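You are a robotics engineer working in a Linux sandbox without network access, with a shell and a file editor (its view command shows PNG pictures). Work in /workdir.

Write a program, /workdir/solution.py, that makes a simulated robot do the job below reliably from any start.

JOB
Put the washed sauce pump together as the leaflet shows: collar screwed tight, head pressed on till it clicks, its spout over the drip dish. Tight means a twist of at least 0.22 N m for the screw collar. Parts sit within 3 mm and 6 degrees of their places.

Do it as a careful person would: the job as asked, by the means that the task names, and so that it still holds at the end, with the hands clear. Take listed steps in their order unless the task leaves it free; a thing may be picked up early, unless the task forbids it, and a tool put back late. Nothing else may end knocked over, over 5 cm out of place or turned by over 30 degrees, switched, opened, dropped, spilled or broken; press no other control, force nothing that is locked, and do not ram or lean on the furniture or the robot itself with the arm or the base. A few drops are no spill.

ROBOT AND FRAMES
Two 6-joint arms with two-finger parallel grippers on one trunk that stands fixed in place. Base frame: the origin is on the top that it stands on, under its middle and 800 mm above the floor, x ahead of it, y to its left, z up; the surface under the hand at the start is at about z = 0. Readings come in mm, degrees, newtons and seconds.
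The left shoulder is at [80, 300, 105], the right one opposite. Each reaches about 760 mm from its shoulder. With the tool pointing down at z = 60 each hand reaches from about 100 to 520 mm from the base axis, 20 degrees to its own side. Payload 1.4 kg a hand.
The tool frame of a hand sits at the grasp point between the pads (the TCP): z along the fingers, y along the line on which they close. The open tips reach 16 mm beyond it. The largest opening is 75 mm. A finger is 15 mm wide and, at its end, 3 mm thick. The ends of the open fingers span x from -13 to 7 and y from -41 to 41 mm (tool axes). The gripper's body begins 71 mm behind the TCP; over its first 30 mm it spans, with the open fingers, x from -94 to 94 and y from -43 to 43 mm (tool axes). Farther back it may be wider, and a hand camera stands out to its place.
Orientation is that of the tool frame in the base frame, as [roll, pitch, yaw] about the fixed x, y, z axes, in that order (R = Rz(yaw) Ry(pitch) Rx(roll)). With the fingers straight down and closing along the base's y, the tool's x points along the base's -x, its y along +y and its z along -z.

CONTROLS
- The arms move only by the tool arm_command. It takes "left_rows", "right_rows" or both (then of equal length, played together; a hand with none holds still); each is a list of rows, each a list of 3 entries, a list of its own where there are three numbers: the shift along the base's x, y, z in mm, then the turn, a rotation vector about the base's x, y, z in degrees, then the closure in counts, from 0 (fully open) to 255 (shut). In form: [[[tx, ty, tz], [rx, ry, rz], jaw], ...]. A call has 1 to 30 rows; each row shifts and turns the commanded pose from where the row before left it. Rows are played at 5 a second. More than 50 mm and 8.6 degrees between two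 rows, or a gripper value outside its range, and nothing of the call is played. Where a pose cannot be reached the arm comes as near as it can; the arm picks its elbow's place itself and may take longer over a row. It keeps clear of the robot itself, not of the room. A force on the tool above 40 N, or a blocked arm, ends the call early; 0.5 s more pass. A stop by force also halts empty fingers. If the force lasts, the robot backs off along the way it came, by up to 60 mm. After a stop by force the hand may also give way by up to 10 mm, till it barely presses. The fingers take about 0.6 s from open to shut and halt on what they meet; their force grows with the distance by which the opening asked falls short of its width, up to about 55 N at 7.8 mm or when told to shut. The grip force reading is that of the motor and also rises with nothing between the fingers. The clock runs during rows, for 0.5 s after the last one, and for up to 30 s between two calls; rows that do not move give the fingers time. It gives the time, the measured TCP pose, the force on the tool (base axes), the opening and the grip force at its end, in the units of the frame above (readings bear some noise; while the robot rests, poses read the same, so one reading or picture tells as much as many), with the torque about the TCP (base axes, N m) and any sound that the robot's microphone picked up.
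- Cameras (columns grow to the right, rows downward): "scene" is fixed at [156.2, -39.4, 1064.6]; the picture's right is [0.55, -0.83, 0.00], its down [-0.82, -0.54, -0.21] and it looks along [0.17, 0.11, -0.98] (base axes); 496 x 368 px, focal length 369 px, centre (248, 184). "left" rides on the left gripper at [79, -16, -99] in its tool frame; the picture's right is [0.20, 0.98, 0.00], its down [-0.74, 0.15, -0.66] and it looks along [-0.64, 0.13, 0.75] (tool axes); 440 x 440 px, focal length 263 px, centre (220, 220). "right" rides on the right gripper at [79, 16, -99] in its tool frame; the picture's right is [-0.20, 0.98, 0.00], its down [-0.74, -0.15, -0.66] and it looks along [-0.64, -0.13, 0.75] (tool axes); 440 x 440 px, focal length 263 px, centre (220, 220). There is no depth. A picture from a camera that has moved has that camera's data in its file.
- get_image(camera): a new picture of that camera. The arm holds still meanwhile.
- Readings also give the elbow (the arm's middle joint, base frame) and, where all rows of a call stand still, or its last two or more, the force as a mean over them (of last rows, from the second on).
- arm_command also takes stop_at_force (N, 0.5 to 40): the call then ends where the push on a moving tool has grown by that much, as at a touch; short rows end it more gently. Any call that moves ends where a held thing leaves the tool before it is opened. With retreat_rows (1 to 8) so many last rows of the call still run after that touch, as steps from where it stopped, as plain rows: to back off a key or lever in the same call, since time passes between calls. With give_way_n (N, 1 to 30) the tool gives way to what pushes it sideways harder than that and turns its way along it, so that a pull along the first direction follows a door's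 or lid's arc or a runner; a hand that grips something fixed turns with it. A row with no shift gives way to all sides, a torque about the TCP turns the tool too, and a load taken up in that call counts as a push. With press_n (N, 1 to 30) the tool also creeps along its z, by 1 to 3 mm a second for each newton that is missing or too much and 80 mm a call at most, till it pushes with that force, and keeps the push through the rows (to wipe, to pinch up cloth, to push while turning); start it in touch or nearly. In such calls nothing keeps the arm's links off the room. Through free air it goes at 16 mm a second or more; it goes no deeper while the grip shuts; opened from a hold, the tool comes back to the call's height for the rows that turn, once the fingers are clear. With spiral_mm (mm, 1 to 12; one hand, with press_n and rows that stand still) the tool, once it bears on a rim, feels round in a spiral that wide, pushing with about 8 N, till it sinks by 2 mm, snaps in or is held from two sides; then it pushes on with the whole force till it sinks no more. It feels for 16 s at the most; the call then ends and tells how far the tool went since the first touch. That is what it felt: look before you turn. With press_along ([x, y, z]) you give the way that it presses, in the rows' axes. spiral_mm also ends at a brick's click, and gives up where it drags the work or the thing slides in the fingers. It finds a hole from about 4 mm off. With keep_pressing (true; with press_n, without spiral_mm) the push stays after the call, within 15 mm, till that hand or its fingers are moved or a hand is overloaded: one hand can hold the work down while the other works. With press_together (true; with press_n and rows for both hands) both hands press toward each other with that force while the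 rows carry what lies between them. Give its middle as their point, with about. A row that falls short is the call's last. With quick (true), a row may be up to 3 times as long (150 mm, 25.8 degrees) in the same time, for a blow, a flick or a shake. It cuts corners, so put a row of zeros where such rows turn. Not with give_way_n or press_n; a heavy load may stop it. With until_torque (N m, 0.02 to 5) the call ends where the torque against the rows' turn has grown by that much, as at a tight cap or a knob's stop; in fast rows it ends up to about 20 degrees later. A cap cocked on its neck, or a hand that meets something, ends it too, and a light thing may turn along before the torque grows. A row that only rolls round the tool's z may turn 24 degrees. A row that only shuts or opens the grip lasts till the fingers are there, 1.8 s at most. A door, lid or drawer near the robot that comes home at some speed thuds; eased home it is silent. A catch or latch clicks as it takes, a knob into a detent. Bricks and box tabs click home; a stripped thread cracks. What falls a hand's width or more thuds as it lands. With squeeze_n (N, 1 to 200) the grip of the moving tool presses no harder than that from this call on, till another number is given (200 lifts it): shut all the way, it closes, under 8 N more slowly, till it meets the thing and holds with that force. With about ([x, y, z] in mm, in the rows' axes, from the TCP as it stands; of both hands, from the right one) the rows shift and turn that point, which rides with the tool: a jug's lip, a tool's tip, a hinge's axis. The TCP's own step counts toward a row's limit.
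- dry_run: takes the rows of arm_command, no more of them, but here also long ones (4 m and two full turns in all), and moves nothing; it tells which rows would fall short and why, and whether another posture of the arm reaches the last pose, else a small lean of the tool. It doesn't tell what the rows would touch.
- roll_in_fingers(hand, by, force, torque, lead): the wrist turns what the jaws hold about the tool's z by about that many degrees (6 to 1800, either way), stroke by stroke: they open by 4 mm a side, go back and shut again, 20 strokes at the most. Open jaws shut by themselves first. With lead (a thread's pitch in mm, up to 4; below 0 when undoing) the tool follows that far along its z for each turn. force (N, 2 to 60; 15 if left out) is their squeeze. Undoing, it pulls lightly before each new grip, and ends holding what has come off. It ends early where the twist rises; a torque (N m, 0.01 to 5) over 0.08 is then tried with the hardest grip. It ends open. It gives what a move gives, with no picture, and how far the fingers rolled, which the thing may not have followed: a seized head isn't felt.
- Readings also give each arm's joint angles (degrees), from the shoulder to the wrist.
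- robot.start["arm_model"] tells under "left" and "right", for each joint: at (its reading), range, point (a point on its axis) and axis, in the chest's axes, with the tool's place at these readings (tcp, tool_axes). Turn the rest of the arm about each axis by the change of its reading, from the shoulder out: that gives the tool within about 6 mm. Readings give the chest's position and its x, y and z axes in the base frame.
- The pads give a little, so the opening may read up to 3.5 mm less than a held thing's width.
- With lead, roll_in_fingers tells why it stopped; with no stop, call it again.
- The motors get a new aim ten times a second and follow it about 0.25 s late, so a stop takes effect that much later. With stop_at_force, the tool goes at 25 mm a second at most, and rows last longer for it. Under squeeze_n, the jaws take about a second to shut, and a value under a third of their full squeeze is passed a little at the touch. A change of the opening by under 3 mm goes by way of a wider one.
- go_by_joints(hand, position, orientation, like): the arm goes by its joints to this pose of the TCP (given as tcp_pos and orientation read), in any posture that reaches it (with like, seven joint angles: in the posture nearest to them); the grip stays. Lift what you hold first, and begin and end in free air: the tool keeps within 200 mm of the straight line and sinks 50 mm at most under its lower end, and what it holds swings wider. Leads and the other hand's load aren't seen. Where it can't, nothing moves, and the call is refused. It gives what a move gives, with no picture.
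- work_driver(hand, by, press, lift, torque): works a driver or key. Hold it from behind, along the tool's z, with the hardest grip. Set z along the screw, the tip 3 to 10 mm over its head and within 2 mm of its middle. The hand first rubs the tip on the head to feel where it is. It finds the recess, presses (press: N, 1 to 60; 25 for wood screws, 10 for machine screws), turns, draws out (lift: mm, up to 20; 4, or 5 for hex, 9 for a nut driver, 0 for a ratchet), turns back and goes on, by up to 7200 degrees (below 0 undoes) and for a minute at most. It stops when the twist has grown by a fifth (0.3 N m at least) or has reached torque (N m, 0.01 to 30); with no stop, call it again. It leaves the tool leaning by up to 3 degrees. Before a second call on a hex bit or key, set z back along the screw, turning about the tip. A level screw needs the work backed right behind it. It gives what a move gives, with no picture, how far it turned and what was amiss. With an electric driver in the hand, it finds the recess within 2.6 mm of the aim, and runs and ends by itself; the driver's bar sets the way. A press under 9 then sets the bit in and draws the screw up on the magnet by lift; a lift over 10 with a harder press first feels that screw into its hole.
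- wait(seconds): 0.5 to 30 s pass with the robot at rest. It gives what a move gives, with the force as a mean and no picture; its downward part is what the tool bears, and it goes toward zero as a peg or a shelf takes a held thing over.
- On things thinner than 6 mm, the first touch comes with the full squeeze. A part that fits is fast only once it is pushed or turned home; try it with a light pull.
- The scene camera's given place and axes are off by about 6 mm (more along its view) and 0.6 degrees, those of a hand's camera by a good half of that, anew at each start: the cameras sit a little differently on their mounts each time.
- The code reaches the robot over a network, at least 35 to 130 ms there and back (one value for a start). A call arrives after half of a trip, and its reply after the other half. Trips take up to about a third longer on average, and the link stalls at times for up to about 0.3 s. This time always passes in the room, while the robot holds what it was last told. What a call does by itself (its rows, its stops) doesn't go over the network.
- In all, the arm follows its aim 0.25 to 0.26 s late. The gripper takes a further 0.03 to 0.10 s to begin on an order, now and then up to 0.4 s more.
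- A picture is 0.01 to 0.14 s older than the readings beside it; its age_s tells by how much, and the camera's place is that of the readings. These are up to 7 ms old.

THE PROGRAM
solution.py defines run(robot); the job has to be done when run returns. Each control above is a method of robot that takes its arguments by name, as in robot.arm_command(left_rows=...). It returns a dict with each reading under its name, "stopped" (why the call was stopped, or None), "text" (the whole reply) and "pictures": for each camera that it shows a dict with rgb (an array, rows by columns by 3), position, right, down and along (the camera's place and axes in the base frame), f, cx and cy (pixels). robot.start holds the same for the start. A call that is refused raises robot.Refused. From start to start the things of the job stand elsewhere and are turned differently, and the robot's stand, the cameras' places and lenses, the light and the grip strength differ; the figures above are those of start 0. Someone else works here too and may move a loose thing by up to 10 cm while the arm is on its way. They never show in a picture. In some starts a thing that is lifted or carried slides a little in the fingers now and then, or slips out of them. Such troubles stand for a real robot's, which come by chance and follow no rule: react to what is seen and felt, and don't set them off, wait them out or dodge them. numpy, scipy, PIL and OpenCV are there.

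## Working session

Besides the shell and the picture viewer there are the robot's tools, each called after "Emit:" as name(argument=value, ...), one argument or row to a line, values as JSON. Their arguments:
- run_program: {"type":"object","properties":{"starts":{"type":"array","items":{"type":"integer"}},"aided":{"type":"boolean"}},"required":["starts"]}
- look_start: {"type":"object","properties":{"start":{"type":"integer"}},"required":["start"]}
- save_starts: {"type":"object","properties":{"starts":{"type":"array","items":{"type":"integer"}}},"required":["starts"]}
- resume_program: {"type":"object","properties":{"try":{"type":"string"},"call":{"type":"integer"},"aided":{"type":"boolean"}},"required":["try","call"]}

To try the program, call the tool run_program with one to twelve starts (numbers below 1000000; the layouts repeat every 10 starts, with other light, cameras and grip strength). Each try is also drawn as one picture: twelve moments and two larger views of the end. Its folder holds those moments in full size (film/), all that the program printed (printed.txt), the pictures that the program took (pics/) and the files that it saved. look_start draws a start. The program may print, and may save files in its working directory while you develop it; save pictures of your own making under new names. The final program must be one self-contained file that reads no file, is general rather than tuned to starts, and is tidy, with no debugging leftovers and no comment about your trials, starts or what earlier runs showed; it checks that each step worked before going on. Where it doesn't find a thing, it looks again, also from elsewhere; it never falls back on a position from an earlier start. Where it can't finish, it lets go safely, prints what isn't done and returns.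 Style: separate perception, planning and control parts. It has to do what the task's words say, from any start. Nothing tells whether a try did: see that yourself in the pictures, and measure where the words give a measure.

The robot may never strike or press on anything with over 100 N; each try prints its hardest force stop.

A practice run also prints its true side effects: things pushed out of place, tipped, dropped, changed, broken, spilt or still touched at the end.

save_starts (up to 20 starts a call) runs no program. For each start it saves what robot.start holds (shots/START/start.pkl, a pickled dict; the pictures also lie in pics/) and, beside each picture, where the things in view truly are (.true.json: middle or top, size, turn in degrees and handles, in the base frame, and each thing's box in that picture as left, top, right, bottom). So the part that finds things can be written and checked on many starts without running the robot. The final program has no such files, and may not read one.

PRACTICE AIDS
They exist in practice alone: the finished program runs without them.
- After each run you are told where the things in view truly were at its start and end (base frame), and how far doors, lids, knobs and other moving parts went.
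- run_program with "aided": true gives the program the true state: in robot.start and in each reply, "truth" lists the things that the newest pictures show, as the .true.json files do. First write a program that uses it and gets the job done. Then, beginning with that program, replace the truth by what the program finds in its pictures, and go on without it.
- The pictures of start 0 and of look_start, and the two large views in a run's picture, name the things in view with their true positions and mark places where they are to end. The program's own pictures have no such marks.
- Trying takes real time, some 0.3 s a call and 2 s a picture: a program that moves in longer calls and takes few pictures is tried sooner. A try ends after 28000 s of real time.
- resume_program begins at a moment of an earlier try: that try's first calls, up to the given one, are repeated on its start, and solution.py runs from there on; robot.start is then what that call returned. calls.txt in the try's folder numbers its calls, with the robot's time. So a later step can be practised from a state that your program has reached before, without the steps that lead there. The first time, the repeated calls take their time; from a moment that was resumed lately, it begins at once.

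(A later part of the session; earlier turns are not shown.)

```bash
cd /workdir/dev; cat src/10_base.py src/40_belief.py
```

```text
"""Puts the sauce pump together: dish, lid, barrel, ball, spring, piston, collar, head.

Lengths are in mm and angles in radians, unless a name or a comment says degrees.
"""
import copy
from contextlib import suppress
from dataclasses import dataclass
from functools import cached_property, lru_cache

import cv2
import numpy as np
from scipy.sparse.csgraph import dijkstra
from scipy.spatial import ConvexHull
from scipy.spatial.distance import cdist
from scipy.spatial.transform import Rotation

cv2.setNumThreads(1)
rad, norm = np.radians, np.linalg.norm
UP = np.array([0.0, 0.0, 1.0])
HANDS = ("left", "right")


class Trouble(Exception):
    """A step did not work out."""


# =====================================================================================
# Geometry
# =====================================================================================

def spin(axis, angle):
    """Rotation matrices about the x (0), y (1) or z (2) axis."""
    angle = np.asarray(angle, float)
    i, j = (axis + 1) % 3, (axis + 2) % 3
    R = np.zeros(angle.shape + (3, 3))
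    R[..., axis, axis] = 1
    R[..., i, i] = R[..., j, j] = np.cos(angle)
    R[..., j, i] = np.sin(angle)
    R[..., i, j] = -R[..., j, i]
    return R


def exp(vector):
    return Rotation.from_rotvec(vector).as_matrix()


def log(R):
    return Rotation.from_matrix(R).as_rotvec()


def unit(v):
    return v / np.maximum(norm(v, axis=-1, keepdims=True), 1e-9)


def skew(v):
    return np.array([[0, -v[2], v[1]], [v[2], 0, -v[0]], [-v[1], v[0], 0]])


def wrap(angle, period=2 * np.pi):
    return (angle + period / 2) % period - period / 2


def swing(a, b):
    """The shortest rotation that takes direction a to direction b."""
    axis = np.cross(a, b)
    return exp(unit(axis) * np.arctan2(norm(axis), a @ b))


class Pose:
    """A rigid motion, or an array of them."""

    def __init__(self, p=(0, 0, 0), R=np.eye(3)):
        self.p, self.R = np.asarray(p, float), np.asarray(R, float)

    def __matmul__(self, other):
        return Pose(self.p + (self.R @ other.p[..., None])[..., 0], self.R @ other.R)

    def __getitem__(self, i):
        return Pose(self.p[i], self.R[i])

    def __call__(self, points):
        points = np.asarray(points, float)
        return points @ np.swapaxes(self.R, -1, -2) + (self.p[..., None, :] if points.ndim > 1 else self.p)

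    def local(self, points):
        return (points - self.p) @ self.R

    def inv(self):
        back = np.swapaxes(self.R, -1, -2)
        return Pose(-(back @ self.p[..., None])[..., 0], back)

    def moved(self, shift):
        return Pose(self.p + shift, self.R)

    def nudged(self, twist):
        return Pose(self.p + twist[:3], exp(twist[3:]) @ self.R)

    def twist_from(self, other):
        return np.r_[self.p - other.p, log(self.R @ other.R.T)]

    @property
    def axis(self):
        return self.R[..., 2]

    @property
    def yaw(self):
        return np.arctan2(self.R[1, 0], self.R[0, 0])


def standing(x, y, z, yaw=0.0):
    return Pose((x, y, z), spin(2, yaw))


def carry_twist(arm):
    """Turns a twist about one point into the same twist about a point `arm` away."""
    A = np.eye(6)
    A[:3, 3:] = -skew(arm)
    return A


def spread(shift, turn_degrees):
    """Covariance of a pose, from standard deviations along and about the axes."""
    return np.diag(np.r_[np.ones(3) * shift, np.ones(3) * rad(turn_degrees)] ** 2)


# =====================================================================================
# The arms: joints count from an upright upper arm, right-handed about z, y, y, y, z, x
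# =====================================================================================

ARM_BASE = {"left": np.array([60.0, 300, 105]), "right": np.array([60.0, -300, 105])}
JOINT_AXES = (2, 1, 1, 1, 2, 0)
LINKS = np.array([[20, 0, 0], [0, 0, 264], [245, 0, 60], [74, 0, 0], [0, 0, 0], [166.25, 0, -44]])
JOINT_LOW = rad([-148, -88, -66, -88, -88, -118])
JOINT_HIGH = rad([148, 118, 85, 88, 88, 118])
FULL_OPENING = 75.0


def camera_mount(hand):
    side = 1 if hand == "left" else -1
    right, along = unit(np.array([[0.203 * side, 0.979, 0], [-0.642, 0.133 * side, 0.755]]))
    down = unit(np.cross(along, right))
    return Pose((79, -16 * side, -99), np.c_[np.cross(down, along), down, along])


MOUNT = {hand: camera_mount(hand) for hand in HANDS}


def chain(hand, q, links=LINKS):
    """The joints' points and axes, and the pose of the tool."""
    q = np.asarray(q)
    p, R = np.broadcast_to(ARM_BASE[hand], q.shape[:-1] + (3,)), np.eye(3)
    points, axes = [], []
    for j, axis in enumerate(JOINT_AXES):
        R = R @ spin(axis, q[..., j])
        points.append(p)
        axes.append(R[..., axis])
        p = p + R @ links[j]
    return np.stack(points, -2), np.stack(axes, -2), Pose(p, R @ spin(1, np.pi / 2))


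def forward(hand, q):
    return chain(hand, q)[2]


def inverse(hand, tool):
    """Joint angles for tool poses, and their room to the nearest limit (below 0: out of reach)."""
    wrist = tool.p - tool.R @ np.array([-LINKS[5, 2], 0, LINKS[5, 0]]) - ARM_BASE[hand]
    turn = np.arctan2(wrist[..., 1], wrist[..., 0])
    M = spin(2, -turn) @ tool.R @ spin(1, -np.pi / 2)
    pitch = np.arctan2(-M[..., 2, 0], M[..., 0, 0])
    out = np.hypot(wrist[..., 0], wrist[..., 1]) - LINKS[0, 0] - LINKS[3, 0] * np.cos(pitch)
    up = wrist[..., 2] + LINKS[3, 0] * np.sin(pitch)
    upper, fore = LINKS[1, 2], norm(LINKS[2])
    bend = np.arccos(np.clip((out ** 2 + up ** 2 - upper ** 2 - fore ** 2) / (2 * upper * fore), -1, 1))
    shoulder = np.arctan2(out, up) - np.arctan2(fore * np.sin(bend), upper + fore * np.cos(bend))
    elbow = bend - np.arctan2(LINKS[2, 0], LINKS[2, 2])
    q = np.stack([turn, shoulder, elbow, pitch - shoulder - elbow, np.arcsin(np.clip(M[..., 1, 0], -1, 1)),
                  np.arctan2(-M[..., 1, 2], M[..., 1, 1])], -1)
    return q, np.minimum(q - JOINT_LOW, JOINT_HIGH - q).min(-1)


def wrist_reach(hand, q):
    """How far the wrist stands out from the arm's upright axis. Near 0, a small move may swing the whole arm."""
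    wrist = chain(hand, q)[0][..., 4, :] - ARM_BASE[hand]
    return wrist[..., 0] * np.cos(q[..., 0]) + wrist[..., 1] * np.sin(q[..., 0])


def gravity_torques(points, axes, tool):
    """What the arm's own weight asks of each joint, in N m."""
    centres = np.array([(points[1] + points[2]) / 2, (points[2] + points[3]) / 2, (points[3] + points[4]) / 2,
                        points[4], points[4] + 75 * tool.axis])
    weights = np.array([14.4, 9.6, 4.6, 3.9, 6.9])
    moments = [weights[max(j - 1, 0):] @ (centres[max(j - 1, 0):] - points[j]) for j in range(6)]
    return (np.cross(moments, -UP) * axes).sum(1) / 1000


def tool_axes(heading, lean):
    """Fingers down, the camera behind them as seen along `heading`; a lean below 0 lowers the camera."""
    return spin(2, heading) @ spin(1, np.pi + np.asarray(lean))


def read_joints(reply, hand):
    """Joint angles from the tool's pose, which is read more finely than they are."""
    R = Rotation.from_euler("xyz", reply[hand + "_orientation"], degrees=True).as_matrix()
    return inverse(hand, Pose(reply[hand + "_tcp_pos"], R))[0]



# =====================================================================================
# Perception: one Kalman filter for the arms' errors, the cameras and the things
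# =====================================================================================

OFFSET, SAG, WANDER, BASE, TIP = (slice(6 * i, 6 * i + 6) for i in range(5))
WANDER_SIZE = rad([0.15, 0.12, 0.12, 0.15, 0.15, 0.15])
ARM_DOUBT = np.r_[rad([1.6] * 6), rad([0.01, 0.15, 0.2, 0.5, 0.5, 0.5]), WANDER_SIZE,
                  [2.0] * 3, rad([0.2] * 3), [0.7] * 3, rad([0.2] * 3)]


class Belief:
    """A tree of frames with their joint uncertainty. A hand's frame is its true tool pose."""

    def __init__(self, joints, scene_camera):
        self.joints, self.gaps = dict(joints), dict.fromkeys(HANDS, FULL_OPENING)
        self.value, self.slot, self.parent, self.P = {}, {}, {}, np.zeros((0, 0))
        for hand in HANDS:
            self.put(hand, np.zeros(len(ARM_DOUBT)), np.diag(ARM_DOUBT ** 2))
            self.put(hand + " camera", MOUNT[hand], spread(2.7, 0.3), hand)
        self.put("scene camera", scene_camera, spread((6, 6, 10), 0.65))

    def put(self, name, value, covariance, parent=None):
        """Sets a frame anew, relative to its parent."""
        if name not in self.slot:
            self.slot[name] = slice(len(self.P), len(self.P) + len(covariance))
            self.P = np.pad(self.P, (0, len(covariance)))
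        slot = self.slot[name]
        self.P[slot], self.P[:, slot] = 0, 0
        self.P[slot, slot] = covariance
        self.value[name], self.parent[name] = value, parent

    def drop(self, name):
        self.value.pop(name, None)

    def things(self):
        return [name for name in SHAPES if name in self.value and self.root(name) in self.value]

    def root(self, name):
        """The hand that carries a frame, else the thing that it rests on in the end."""
        return name if self.parent[name] is None else self.root(self.parent[name])

    def tool(self, hand, q):
        """The true tool pose at these readings, and how it depends on the arm's errors."""
        errors = self.value[hand]
        load = gravity_torques(*chain(hand, q))
        points, axes, tool = chain(hand, q + errors[OFFSET] + errors[SAG] * load + errors[WANDER])
        by_joint = np.vstack([np.cross(axes, tool.p - points).T, axes.T])
        J = np.hstack([by_joint, by_joint * load, by_joint, carry_twist(tool.p - ARM_BASE[hand]),
                       np.kron(np.eye(2), tool.R)])
        return tool.nudged(J[:, BASE] @ errors[BASE] + J[:, TIP] @ errors[TIP]), J

    def frame(self, name):
        """A frame's pose, and its twist for a change of the state."""
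        if name is None:
            return Pose(), np.zeros((6, len(self.P)))
        above, J = self.frame(self.parent[name])
        if name in HANDS:
            pose, J[:, self.slot[name]] = self.tool(name, self.joints[name])
            return pose, J
        pose = above @ self.value[name]
        J = carry_twist(pose.p - above.p) @ J
        J[:, self.slot[name]] += np.kron(np.eye(2), above.R)
        return pose, J

    def pose(self, name):
        return self.frame(name)[0]

    def relative(self, name, other):
        """Both poses, and the twist of the first against the second for a change of the state."""
        (pose, J), (base, J_base) = self.frame(name), self.frame(other)
        return pose, base, J - carry_twist(pose.p - base.p) @ J_base

    def doubt(self, name, other, point=(0, 0, 0)):
        """The covariance of a point of one frame against another frame."""
        pose, _, J = self.relative(name, other)
        J = carry_twist(pose.R @ point) @ J
        return J @ self.P @ J.T

    def readings_for(self, hand, tool):
        """The joint readings at which the tool truly has this pose."""
        q = inverse(hand, tool)[0]
        for _ in range(4):
            q = inverse(hand, forward(hand, q).nudged(tool.twist_from(self.tool(hand, q)[0])))[0]
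        return q

    def learn(self, J, information, pull):
        PJ = self.P @ J.T
        gain = PJ @ np.linalg.inv(np.eye(len(J)) + information @ J @ PJ)
        change = gain @ pull
        self.P -= gain @ information @ PJ.T
        self.P = (self.P + self.P.T) / 2
        for name, value in self.value.items():
            step = change[self.slot[name]]
            self.value[name] = value.nudged(step) if isinstance(value, Pose) else value + step

    def measure(self, J, errors, deviations):
        weights = 1 / np.asarray(deviations, float) ** 2
        self.learn(np.atleast_2d(J), np.diag(weights), weights * errors)

    def loosen(self, name, covariance, point=(0, 0, 0)):
        """Allows for a thing having moved about one of its points."""
        A = carry_twist(-self.value[name].R @ point)
        self.P[self.slot[name], self.slot[name]] += A @ covariance @ A.T

    def attach(self, name, parent):
        """From now on the frame moves with that parent."""
        pose, above, J = self.relative(name, parent)
        F = np.eye(len(self.P))
        F[self.slot[name]] = np.kron(np.eye(2), above.R.T) @ J
        self.P = F @ self.P @ F.T
        self.value[name], self.parent[name] = above.inv() @ pose, parent

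    def arm_moved(self, hand, q):
        """New readings: the part of the joints' error that wanders fades with the way gone."""
        way = np.abs(q - self.joints[hand])
        kept = np.exp(-way.max() / rad(60) - np.minimum(way / rad(6), 0.25))
        slots = np.arange(len(self.P))[self.slot[hand]][WANDER]
        self.value[hand][WANDER] *= kept
        self.P[slots] *= kept[:, None]
        self.P[:, slots] *= kept
        self.P[slots, slots] += (1 - kept ** 2) * WANDER_SIZE ** 2
        self.joints[hand] = q

    def read(self, joints, gaps):
        for hand in HANDS:
            self.arm_moved(hand, joints[hand])
        self.gaps = dict(gaps)

    def blockers(self, camera, but=None):
        """All that can hide something from a camera, each with a margin for its doubt."""
        found = [(SHAPES[name], self.pose(name), -0.4) for name in self.things() if name != but]
        for hand in HANDS:
            found.append((gripper_shape(round(self.gaps[hand])), self.pose(hand), 1.0 if hand == camera else 5.0))
            if hand != camera:
                found += [(LINK_SHAPE, pose, 0.0) for pose in link_poses(hand, self.joints[hand])]
        return found

    def see_fingers(self, picture):
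        hand = picture.camera
        tool, camera, J = self.relative(hand, hand + " camera")
        held = [(SHAPES[name], self.pose(name), 1.5) for name in self.things() if self.root(name) == hand]
        outline = Outline(picture, camera, finger_outline(self.gaps[hand]), tool, held)
        if len(outline) > 20:
            match = fit_outlines([outline], J @ self.P @ J.T)
            if match.support > 0.6:
                self.learn(J, match.information / 2, match.pull / 2)

    def see_board_roughly(self, picture):
        """Updates loosely from a picture of the board's blue alone. Gives the number of edge points that fit."""
        pose, camera, J = self.relative("board", picture.camera + " camera")
        outline = Outline(picture, camera, BOARD_PLATE, pose, self.blockers(picture.camera, "board"))
        if len(outline) < 40:
            return 0
        match = fit_outlines([outline], J @ self.P @ J.T, 1.5)
        if match.support < 0.3 or match.pinned < 6:
            return 0
        self.learn(J, match.information / 20, match.pull / 20)
        return match.support * match.count

    def see(self, picture, name, upset=None):
        """Looks for a thing near where it is thought to be, or as far off as an `upset` may have put it.

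        Gives the match, False if the thing is not there, and None if too little of it is in view to tell.
        """
        shape, (pose, camera, J) = SHAPES[name], self.relative(name, picture.camera + " camera")
        if not picture.inside(camera.local(pose(shape.middle)), -150):
            return None
        outline = Outline(picture, camera, shape, pose, self.blockers(picture.camera, name))
        if len(outline) < 12:
            return None
        match = fit_outlines([outline], J @ self.P @ J.T)
        if upset is not None and match.support < 0.85:
            upset_belief = copy.deepcopy(self)
            upset_belief.loosen(name, *upset)
            rival = fit_outlines([outline], J @ upset_belief.P @ J.T)
            if rival.support > max(match.support + 0.12, 0.62 + 1.5 / len(outline) ** 0.8) and rival.pinned > 2.5:
                match, self.P = rival, upset_belief.P
        if match.support < 0.5 + 1.5 / len(outline) ** 0.8:
            return False
        if match.pinned < 2.5:
            return None
        self.learn(J, match.information, match.pull)
        return match

    def look(self, picture, upsets=None):
        """Updates from a picture: the big things first, the ones that may have been upset last."""
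        upsets = upsets or {}
        def order(name):
            return name not in ("board", "stand", "lid"), name in upsets, -SHAPES[name].extent
        return {name: self.see(picture, name, upsets.get(name)) for name in sorted(self.things(), key=order)}


LINK_SHAPE = Shape().drum(48, -30, 280)


def link_poses(hand, q):
    """Frames along the upper arm and the forearm."""
    points = chain(hand, q)[0]
    return [Pose(a, swing(UP, unit(b - a))) for a, b in ((points[1], points[2]), (points[2], points[4]))]
```

```bash
cd /workdir/dev; cat src/20_shapes.py; cat wrap.py build.sh fakeall.sh ed.py
```

```text
# =====================================================================================
# Models of the things: edges that show in pictures, and solids that hide and collide
# =====================================================================================

class Block:
    """The convex solid around some corners."""

    def __init__(self, corners):
        planes = np.unique(ConvexHull(corners).equations.round(6), axis=0)
        self.normals, self.offsets = planes[:, :3], planes[:, 3]
        corners = np.array(corners, float)
        self.cloud = np.unique((corners[:, None] + corners).reshape(-1, 3) / 2, axis=0)

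    def distance(self, points):
        return (points @ self.normals.T + self.offsets).max(-1)

    def crossing(self, points, rays, margin):
        """Where rays from the points enter and leave the solid, in ray lengths."""
        rate = rays @ self.normals.T
        rate = np.where(np.abs(rate) < 1e-9, 1e-9, rate)
        t = (margin - points @ self.normals.T - self.offsets) / rate
        return np.where(rate < 0, t, -np.inf).max(-1), np.where(rate > 0, t, np.inf).min(-1)


class Drum:
    """An upright cylinder."""

    def __init__(self, radius, low, high, at):
        self.radius, self.low, self.high, self.at = radius, low, high, np.asarray(at, float)
        rim = radius * spin(2, rad(np.arange(0, 360, 30)))[:, :, 0] + (*at, 0)
        self.cloud = np.vstack([rim + z * UP for z in np.linspace(low, high, 2 + int((high - low) / 30))])

    def distance(self, points):
        side = norm(points[..., :2] - self.at, axis=-1) - self.radius
        end = np.maximum(self.low - points[..., 2], points[..., 2] - self.high)
        return np.where((side > 0) & (end > 0), np.hypot(side, end), np.maximum(side, end))

    def crossing(self, points, rays, margin):
        rays = np.where(np.abs(rays) < 1e-9, 1e-9, rays)
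        out = points[:, :2] - self.at
        a, b = (rays[:, :2] ** 2).sum(1), (out * rays[:, :2]).sum(1)
        root = np.sqrt(np.maximum(b * b - a * ((out ** 2).sum(1) - (self.radius + margin) ** 2), 0))
        ends = (np.array([[self.low - margin], [self.high + margin]]) - points[:, 2]) / rays[:, 2]
        return np.maximum((-b - root) / a, ends.min(0)), np.minimum((root - b) / a, ends.max(0))


class Shape:
    """A thing in its own frame, whose origin is the middle of its underside.

    An edge is its points, its directions, and whether the picture is brighter to its left.
    """

    def __init__(self):
        self.edges, self.tubes, self.domes, self.solids = [], [], [], []

    def line(self, a, b, step=3.0, bright_left=False):
        a, b = np.array(a, float), np.array(b, float)
        count = max(2, round(norm(b - a) / step))
        self.edges.append((a + np.outer((np.arange(count) + 0.5) / count, b - a), np.tile(unit(b - a), (count, 1)),
                           bright_left))
        return self

    def rectangle(self, width, depth, z, at=(0, 0), trim=0.0, step=4.0, bright=None):
        """`bright` may name the side, "inside" or "outside", that is the brighter."""
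        corners = [np.array([at[0] + x * width / 2, at[1] + y * depth / 2, z])
                   for x, y in ((1, 1), (-1, 1), (-1, -1), (1, -1))][::-1 if bright == "outside" else 1]
        for a, b in zip(corners, corners[1:] + corners[:1]):
            self.line(a + trim * unit(b - a), b - trim * unit(b - a), step, bright is not None)
        return self

    def ring(self, radius, z, at=(0, 0)):
        turns = spin(2, np.linspace(0, 2 * np.pi, int(np.clip(2.4 * radius, 16, 48)), endpoint=False))
        self.edges.append((radius * turns[:, :, 0] + (*at, z), turns[:, :, 1], False))
        return self

    def tube(self, a, b, radius, bright=False):
        self.tubes.append((np.array(a, float), np.array(b, float), radius, bright))
        return self

    def dome(self, z, radius, half_height):
        self.domes.append((z * UP, np.array([radius, radius, half_height])))
        return self

    def box(self, width, depth, low, high, at=(0, 0)):
        self.solids.append(Block([(at[0] + x * width / 2, at[1] + y * depth / 2, z)
                                  for x in (1, -1) for y in (1, -1) for z in (low, high)]))
        return self

    def drum(self, radius, low, high, at=(0, 0)):
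        self.solids.append(Drum(radius, low, high, at))
        return self

    def column(self, radius, low, high):
        return self.drum(radius, low, high).tube(low * UP, high * UP, radius)

    def pipe(self, a, b, radius):
        across = 0.65 * radius * np.array([(1, 1, 0), (1, -1, 0), (-1, 1, 0), (-1, -1, 0)])
        across = across @ swing(UP, unit(np.subtract(b, a))).T
        self.solids.append(Block(np.vstack([a + across, b + across])))
        return self.tube(a, b, radius)

    def outline(self, eye):
        """Points on the edges as seen from `eye`, their directions, their edges, and which are bright to the left."""
        edges = list(self.edges)
        for a, b, radius, bright in self.tubes:
            along = unit(b - a)
            out = eye - a - along * ((eye - a) @ along)
            near = min(radius / norm(out), 0.999)
            side = np.cross(along, unit(out)) * np.sqrt(1 - near ** 2)
            count = max(2, int(norm(b - a) / 2.5))
            core = a + np.outer((np.arange(count) + 0.5) / count, b - a) + radius * near * unit(out)
            edges += [(core + s * radius * side, np.tile(s * along, (count, 1)), bright) for s in (1, -1)]
        for centre, radii in self.domes:
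            out = (eye - centre) / radii
            near = min(1 / norm(out), 0.999)
            turns = swing(UP, unit(out)) @ spin(2, np.linspace(0, 2 * np.pi, int(16 + radii[0]), endpoint=False))
            edges.append((centre + radii * (near * unit(out) + np.sqrt(1 - near ** 2) * turns[:, :, 0]),
                          unit(radii * turns[:, :, 1]), False))
        points, tangents, bright = zip(*edges)
        owner = np.repeat(np.arange(len(edges)), list(map(len, points)))
        return np.vstack(points), np.vstack(tangents), owner, np.array(bright)[owner]

    def hides(self, points, eye, margin):
        hidden = np.zeros(len(points), bool)
        for solid in self.solids:
            enter, leave = solid.crossing(points, eye - points, margin)
            hidden |= (leave > np.maximum(enter, 0)) & (enter < 1)
        return hidden

    def distance(self, points):
        return np.min([solid.distance(points) for solid in self.solids], 0)

    @cached_property
    def cloud(self):
        return np.vstack([solid.cloud for solid in self.solids])

    @cached_property
    def middle(self):
        return (self.cloud.min(0) + self.cloud.max(0)) / 2

    @cached_property
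    def extent(self):
        return norm(self.cloud - self.middle, axis=1).max()


CLOTH_Z, BOARD_Z, BOARD_SIZE, HEAD_PEG = 48.0, 54.0, 250.0, (-98, -22, 16)
PAN_AT, PAN_TOP, POCKET_AT, PLATE_TOP = (0, 32.0), 100.0, (0, -52.4), 14.5
LABEL = np.array([(-40.2, -14, 42.3), (40.2, -14, 42.3), (40.2, -14, 80), (-40.2, -14, 80)])
LID_PLATE, NECK_TOP = 12.7, 29.0
BARREL_LENGTH, FLANGE, STEM_TOP = 88.0, 3.0, 74.5


def plate_shape():
    shape = Shape().box(BOARD_SIZE, BOARD_SIZE, 0, 6)
    return shape.rectangle(BOARD_SIZE, BOARD_SIZE, 6, step=7).rectangle(BOARD_SIZE, BOARD_SIZE, 0, step=9)


def board_shape():
    shape = plate_shape()
    shape.rectangle(41, 41, 36, (92, 85)).ring(14.2, 36, (92, 85)).box(41, 41, 6, 36, (92, 85))
    shape.drum(6, 6, 12, (35, -25)).drum(7, 6, 9, (90, -25)).box(8, 22, 6, 20, (-60, -22))
    return shape.drum(11, 6, 15, HEAD_PEG[:2]).drum(4, 15, 24, HEAD_PEG[:2])


def stand_shape():
    shape = Shape().rectangle(111.7, 92, PAN_TOP, PAN_AT, 3, bright="inside")
    shape.rectangle(103.9, 84.2, PAN_TOP, PAN_AT, 2, bright="outside")
    shape.box(111.7, 92, 0, PAN_TOP, PAN_AT).box(124, 167, 0, PLATE_TOP)
    shape.rectangle(124, 167, PLATE_TOP, trim=8, step=6).rectangle(72, 50, PLATE_TOP, POCKET_AT, 3)
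    for a, b in zip(LABEL, np.roll(LABEL, 1, 0)):
        shape.line(a, b)
    for x in (-55.4, 55.4):
        for y in (-45.5, 45.5):
            shape.line((x, PAN_AT[1] + y, PLATE_TOP), (x, PAN_AT[1] + y, PAN_TOP), 6)
    return shape


def dish_shape():
    shape = Shape().box(62, 42, 0, 17.5)
    for s in (1, -1):
        shape.tube((-26, 23.1 * s, 20), (26, 23.1 * s, 20), 1.15, bright=True)
        shape.tube((33 * s, -16, 20), (33 * s, 16, 20), 1.15, bright=True)
    return shape


BOARD_PLATE = plate_shape()
SHAPES = {
    "board": board_shape(),
    "stand": stand_shape(),
    "dish": dish_shape(),
    "lid": Shape().rectangle(116, 96, LID_PLATE).box(116, 96, LID_PLATE - 3, LID_PLATE).box(102, 82, 0, LID_PLATE)
    .ring(19.4, NECK_TOP).ring(13.8, NECK_TOP).column(19.4, LID_PLATE, NECK_TOP),
    "barrel": Shape().ring(18.65, BARREL_LENGTH).ring(10.15, BARREL_LENGTH)
    .drum(18.65, BARREL_LENGTH - FLANGE, BARREL_LENGTH).drum(12, 0, 8).column(13.65, 8, BARREL_LENGTH - FLANGE),
    "ball": Shape().dome(7, 6.75, 6.75).drum(4.9, 2.1, 11.9),
    "spring": Shape().ring(9.3, 39).ring(9.3, 1).column(9.3, 0, 39),
    "piston": Shape().ring(4.7, STEM_TOP).column(5, 13, STEM_TOP).column(9.5, 0, 13).ring(9.5, 13).ring(9.5, 0),
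    "collar": Shape().ring(26.15, 19.6).ring(5.7, 19.6).ring(26.15, 0).column(26.15, 0, 19.6),
    "head": Shape().dome(27, 19.6, 7).drum(17, 24.5, 29.5).column(12.4, 1, 21).ring(12.4, 1)
    .pipe((0, -14, 19.3), (0, -66, 19.3), 4.8).pipe((0, -71, 16.5), (0, -82.5, 5), 4.8),
}

LYING = {name: Pose((-length / 2, 0, height), spin(1, rad(90 - slope))) for name, length, height, slope in
         (("barrel", 88, 13.4, 3.4), ("spring", 40, 9.2, 0), ("piston", 75, 10.3, -4.1))}


def finger_outline(gap):
    """The edges of both fingers, in the tool's frame."""
    corners = np.array([(-53, 1.7, -42), (-10.4, 0, 13.7), (7.3, 0, 18.6), (6.3, 2.9, 14.6), (7.3, 6.7, -11.5),
                        (8.4, 23.5, -55)]) + (0, gap / 2, 0)
    shape = Shape()
    for side in (1, -1):
        ends = corners[0 if gap > 40 else 2:] * (1, side, 1)
        for a, b in zip(ends, ends[1:]):
            shape.line(a + 0.15 * (b - a), a + 0.85 * (b - a), 2.0)
    return shape


@lru_cache(maxsize=None)
def gripper_shape(gap):
    """The bulk of the gripper and its camera, in the tool's frame."""
    shape = Shape().box(110, gap + 50, -100, -56, (-40, 0)).drum(36, -210, -100, (-44, 0))
    levels = [(18, 5, 7.3, 1), (14, -10.4, 7.3, 3), (-11.5, -30, 7.5, 6.7), (-56, -63, 8.4, 23.5)]
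    for side in (1, -1):
        for piece in (levels[:3], levels[2:]):
            shape.solids.append(Block([(x, side * (gap / 2 + y), z) for z, far, near, thick in piece
                                       for x in (far, near) for y in (0, thick)]))
    return shape


# ---- development wrapper ----
import os, pickle, time, traceback
class Tape:
    def __init__(s, robot):
        s.r, s.start, s.Refused, s.n, s.truth = robot, robot.start, robot.Refused, 0, {}
        s.f = open('tape.pkl', 'wb'); os.makedirs('raw', exist_ok=True); s.t = 0; s.keep('start', {}, robot.start)
    def keep(s, name, k, o):
        for x in o.get('truth', []): s.truth[x['name']] = x
        s.t = o.get('t', s.t); lean = dict(o, pictures={})
        for c, p in o['pictures'].items():
            cv2.imwrite('raw/%03d_%s.png' % (s.n, c), p['rgb'][..., ::-1]); lean['pictures'][c] = {a: b for a, b in p.items() if a != 'rgb'}
        pickle.dump((name, k, lean), s.f); s.f.flush()
    def __getattr__(s, name):
        def call(**k):
            s.n += 1; o = getattr(s.r, name)(**k); s.keep(name, k, o); return o
        return call
class Dev:
    quiet = False; depth = 0; out = None; job = None
def say(*a):
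    print('%3d %4.0f ' % (Dev.job.robot.n, Dev.job.robot.t) + ' ' * Dev.depth + ' '.join(str(x) for x in a), file=Dev.out, flush=True)
def fmt(v, d=1): return '(' + ' '.join('%.*f' % (d, x) for x in np.ravel(v)) + ')'
def pfmt(p): return fmt(p.p) + fmt(np.degrees(log(swing(UP, p.axis)))[:2]) + '%.0f' % np.degrees(p.yaw)
def brief(x):
    if isinstance(x, Hold): return x.name + ('' if x.seat is None or Dev.job.belief.parent[x.name] not in HANDS else '@' + pfmt(x.offset()))
    if isinstance(x, Grasp): return '%s m%.1f w%.0f b%.0f lean%.0f' % (x.hand, x.merit, x.grip.width, x.grip.bite, np.degrees(np.arctan2(x.tool.R[2, 0], -x.tool.R[2, 2])))
    if isinstance(x, Pose): return pfmt(x)
    if isinstance(x, (float, np.floating)): return '%.2f' % x
    if isinstance(x, (str, int, bool, np.bool_, type(None))): return str(x)
    if isinstance(x, tuple): return '[' + ','.join(brief(y) for y in x) + ']'
    return '.'
def trace(owner, name):
    f = getattr(owner, name) if owner else globals()[name]
    def g(*a, **k):
        say(name, *[brief(x) for x in a[1:]]); Dev.depth += 1; t = time.process_time()
        try: r = f(*a, **k)
        except Exception as e: say('!!', type(e).__name__, e); raise
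        finally: Dev.depth -= 1
        if r is not None and brief(r) != '.' or any(isinstance(x, Hold) for x in a): say('->', name, brief(r), *[brief(x) for x in a if isinstance(x, Hold)], '' if owner else '%.1fs' % (time.process_time() - t))
        return r
    setattr(owner, name, g) if owner else globals().__setitem__(name, g)
def instrument():
    for n, f in list(vars(Job).items()):
        if callable(f) and n not in ('__init__', 'look', 'watch', 'run', 'clasp', 'confirm'): trace(Job, n)
    for n in ('plan_transfer', 'plan_strokes', 'locate', 'plan_view'): trace(None, n)
    shows0, find0 = shows, Survey.find
    def shows1(*a):
        r = shows0(*a); say('shows', a[1], r); return r
    def find(S, *a):
        Dev.quiet = True
        try: return find0(S, *a)
        finally: Dev.quiet = False; truth_state()
    globals()['shows'], Survey.find = shows1, find
    cal0 = Survey.calibrate
    def cal(S): Dev.quiet = True; cal0(S)
    Survey.calibrate = cal
    look0, play0 = Belief.look, Arms.play
    def look(B, pic, upsets=None):
        if B is not Dev.job.belief or Dev.quiet: return look0(B, pic, upsets)
        before = {n: B.value[n] for n in B.things()}; seen = look0(B, pic, upsets); n = Dev.job.robot.n
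        mv = {k: B.value[k].twist_from(v) for k, v in before.items()}
        say('look', pic.camera[0], ' '.join(k[:4] + (':%.2f/%d' % (m.support, m.count) if m else ':NO') + ('~' + fmt(np.r_[mv[k][:3], np.degrees(norm(mv[k][3:]))]) if m and (norm(mv[k][:3]) > 1 or norm(mv[k][3:]) > .02) else '') for k, m in seen.items() if m is not None))
        if hasattr(pic, 'rgb'):
            cv2.imwrite('ov/%03d_%s.jpg' % (n, pic.camera), overlay(pic, B, seen), [1, 82])
            pickle.dump({k: v for k, v in vars(B).items() if k != 'P'} | {'value': {k: (v.p, v.R) if isinstance(v, Pose) else v for k, v in B.value.items()}, 'seen': {k: m and (m.support, m.count) for k, m in seen.items()}}, open('ov/%03d_%s.pkl' % (n, pic.camera), 'wb'))
        return seen
    def play(A, hand, postures, openings=None, **k):
        try: play0(A, hand, postures, openings, **k)
        finally:
            r = A.reply; e = forward(hand, A.belief.joints[hand]).twist_from(forward(hand, postures[-1])); snd = r.get('sound') or r.get('sounds') or r.get('heard') or ''
            say('.', hand[0], len(postures), 'at', fmt(A.belief.pose(hand).p), 'lag', fmt(e[:3]), fmt(np.degrees(e[3:])), 'F', fmt(r[hand + '_wrist_force']), 'T', fmt(r[hand + '_wrist_torque'], 2), 'gap', r[hand + '_finger_gap'], r[hand + '_finger_force'], k or '', r['stopped'] or '', snd, *[w for w in ('click', 'thud', 'crack') if w in r['text']])
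    Belief.look, Arms.play = look, play
def truth_state():
    B = Dev.job.belief
    for x in Dev.job.robot.truth.values():
        n = TN.get(x['name'])
        if n and n in B.things() and 'size' in x:
            c = B.pose(n)((0, -33.5 if n == 'head' else 0, x['size'][2] / 2))
            say('  truth', n, x['centre'], x['yaw'], x['tilt'], 'belief off', fmt(c - x['centre']), 'rel', pfmt(B.value[n]))
        elif n: say('  truth', n, x['centre'], x.get('yaw'), x.get('tilt'))
def dev_run(robot):
    os.makedirs('ov', exist_ok=True); Dev.out = open('trace.txt', 'w'); tape = Tape(robot)
    instrument(); init0, fit0 = Job.__init__, Job.fit
    def init(job, r): Dev.job = job; init0(job, r)
    def fit(job, name):
        fit0(job, name); truth_state()
    Job.__init__, Job.fit = init, fit
    try: real_run(tape)
    except Exception: say(traceback.format_exc()); print(traceback.format_exc()[-300:])
    truth_state(); say('END cpu', time.process_time())
real_run, run = run, dev_run
cd /workdir/dev
if [ "$1" = final ]; then cat src/[0-9]*.py > ../solution.py
else (cat src/[0-9]*.py util.py; echo "AIDED_INIT=${1:-0}"; cat wrap.py $2) > ../solution.py; fi
cd /workdir/dev; sh build.sh 0
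for s in 0 2 4 6 8; do python3 fake.py $s; done > /tmp/a0 2>&1 & for s in 1 3 5 7 9; do python3 fake.py $s; done > /tmp/a1 2>&1; wait; cat /tmp/a0 /tmp/a1 | tr '\n' '|'; echo
for s in 0 1 2 3 4 5 6 7 8 9; do echo $s $(grep -h "plan_transfer \[\|fit \|!!\|post_observer \[.*scene" /tmp/fake$s/trace.txt | cut -c9- | sed 's/-> plan_transfer//; s/,None//; s/[0-9.]*s$//; s/,(.*\]/ SPOT]/; s/fit //;s/left/L/;s/right/R/;s/ w[0-9]* b[0-9]*//; s/-> post_ob.*/NOOBS/;s/ lean/ /' | uniq); done
def sub(p,*pairs):
    p='/workdir/dev/src/'+p if '/' not in p and p[0].isdigit() else p
    s=open(p).read()
    for a,b in zip(pairs[::2],pairs[1::2]):
        assert a in s,(p,a)
        s=s.replace(a,b)
    open(p,'w').write(s)
def cut(p,a,b,new):
    p='/workdir/dev/src/'+p if '/' not in p and p[0].isdigit() else p
    s=open(p).read();i=s.index(a);j=s.index(b,i) if b else len(s)
    open(p,'w').write(s[:i]+new+s[j:])
```

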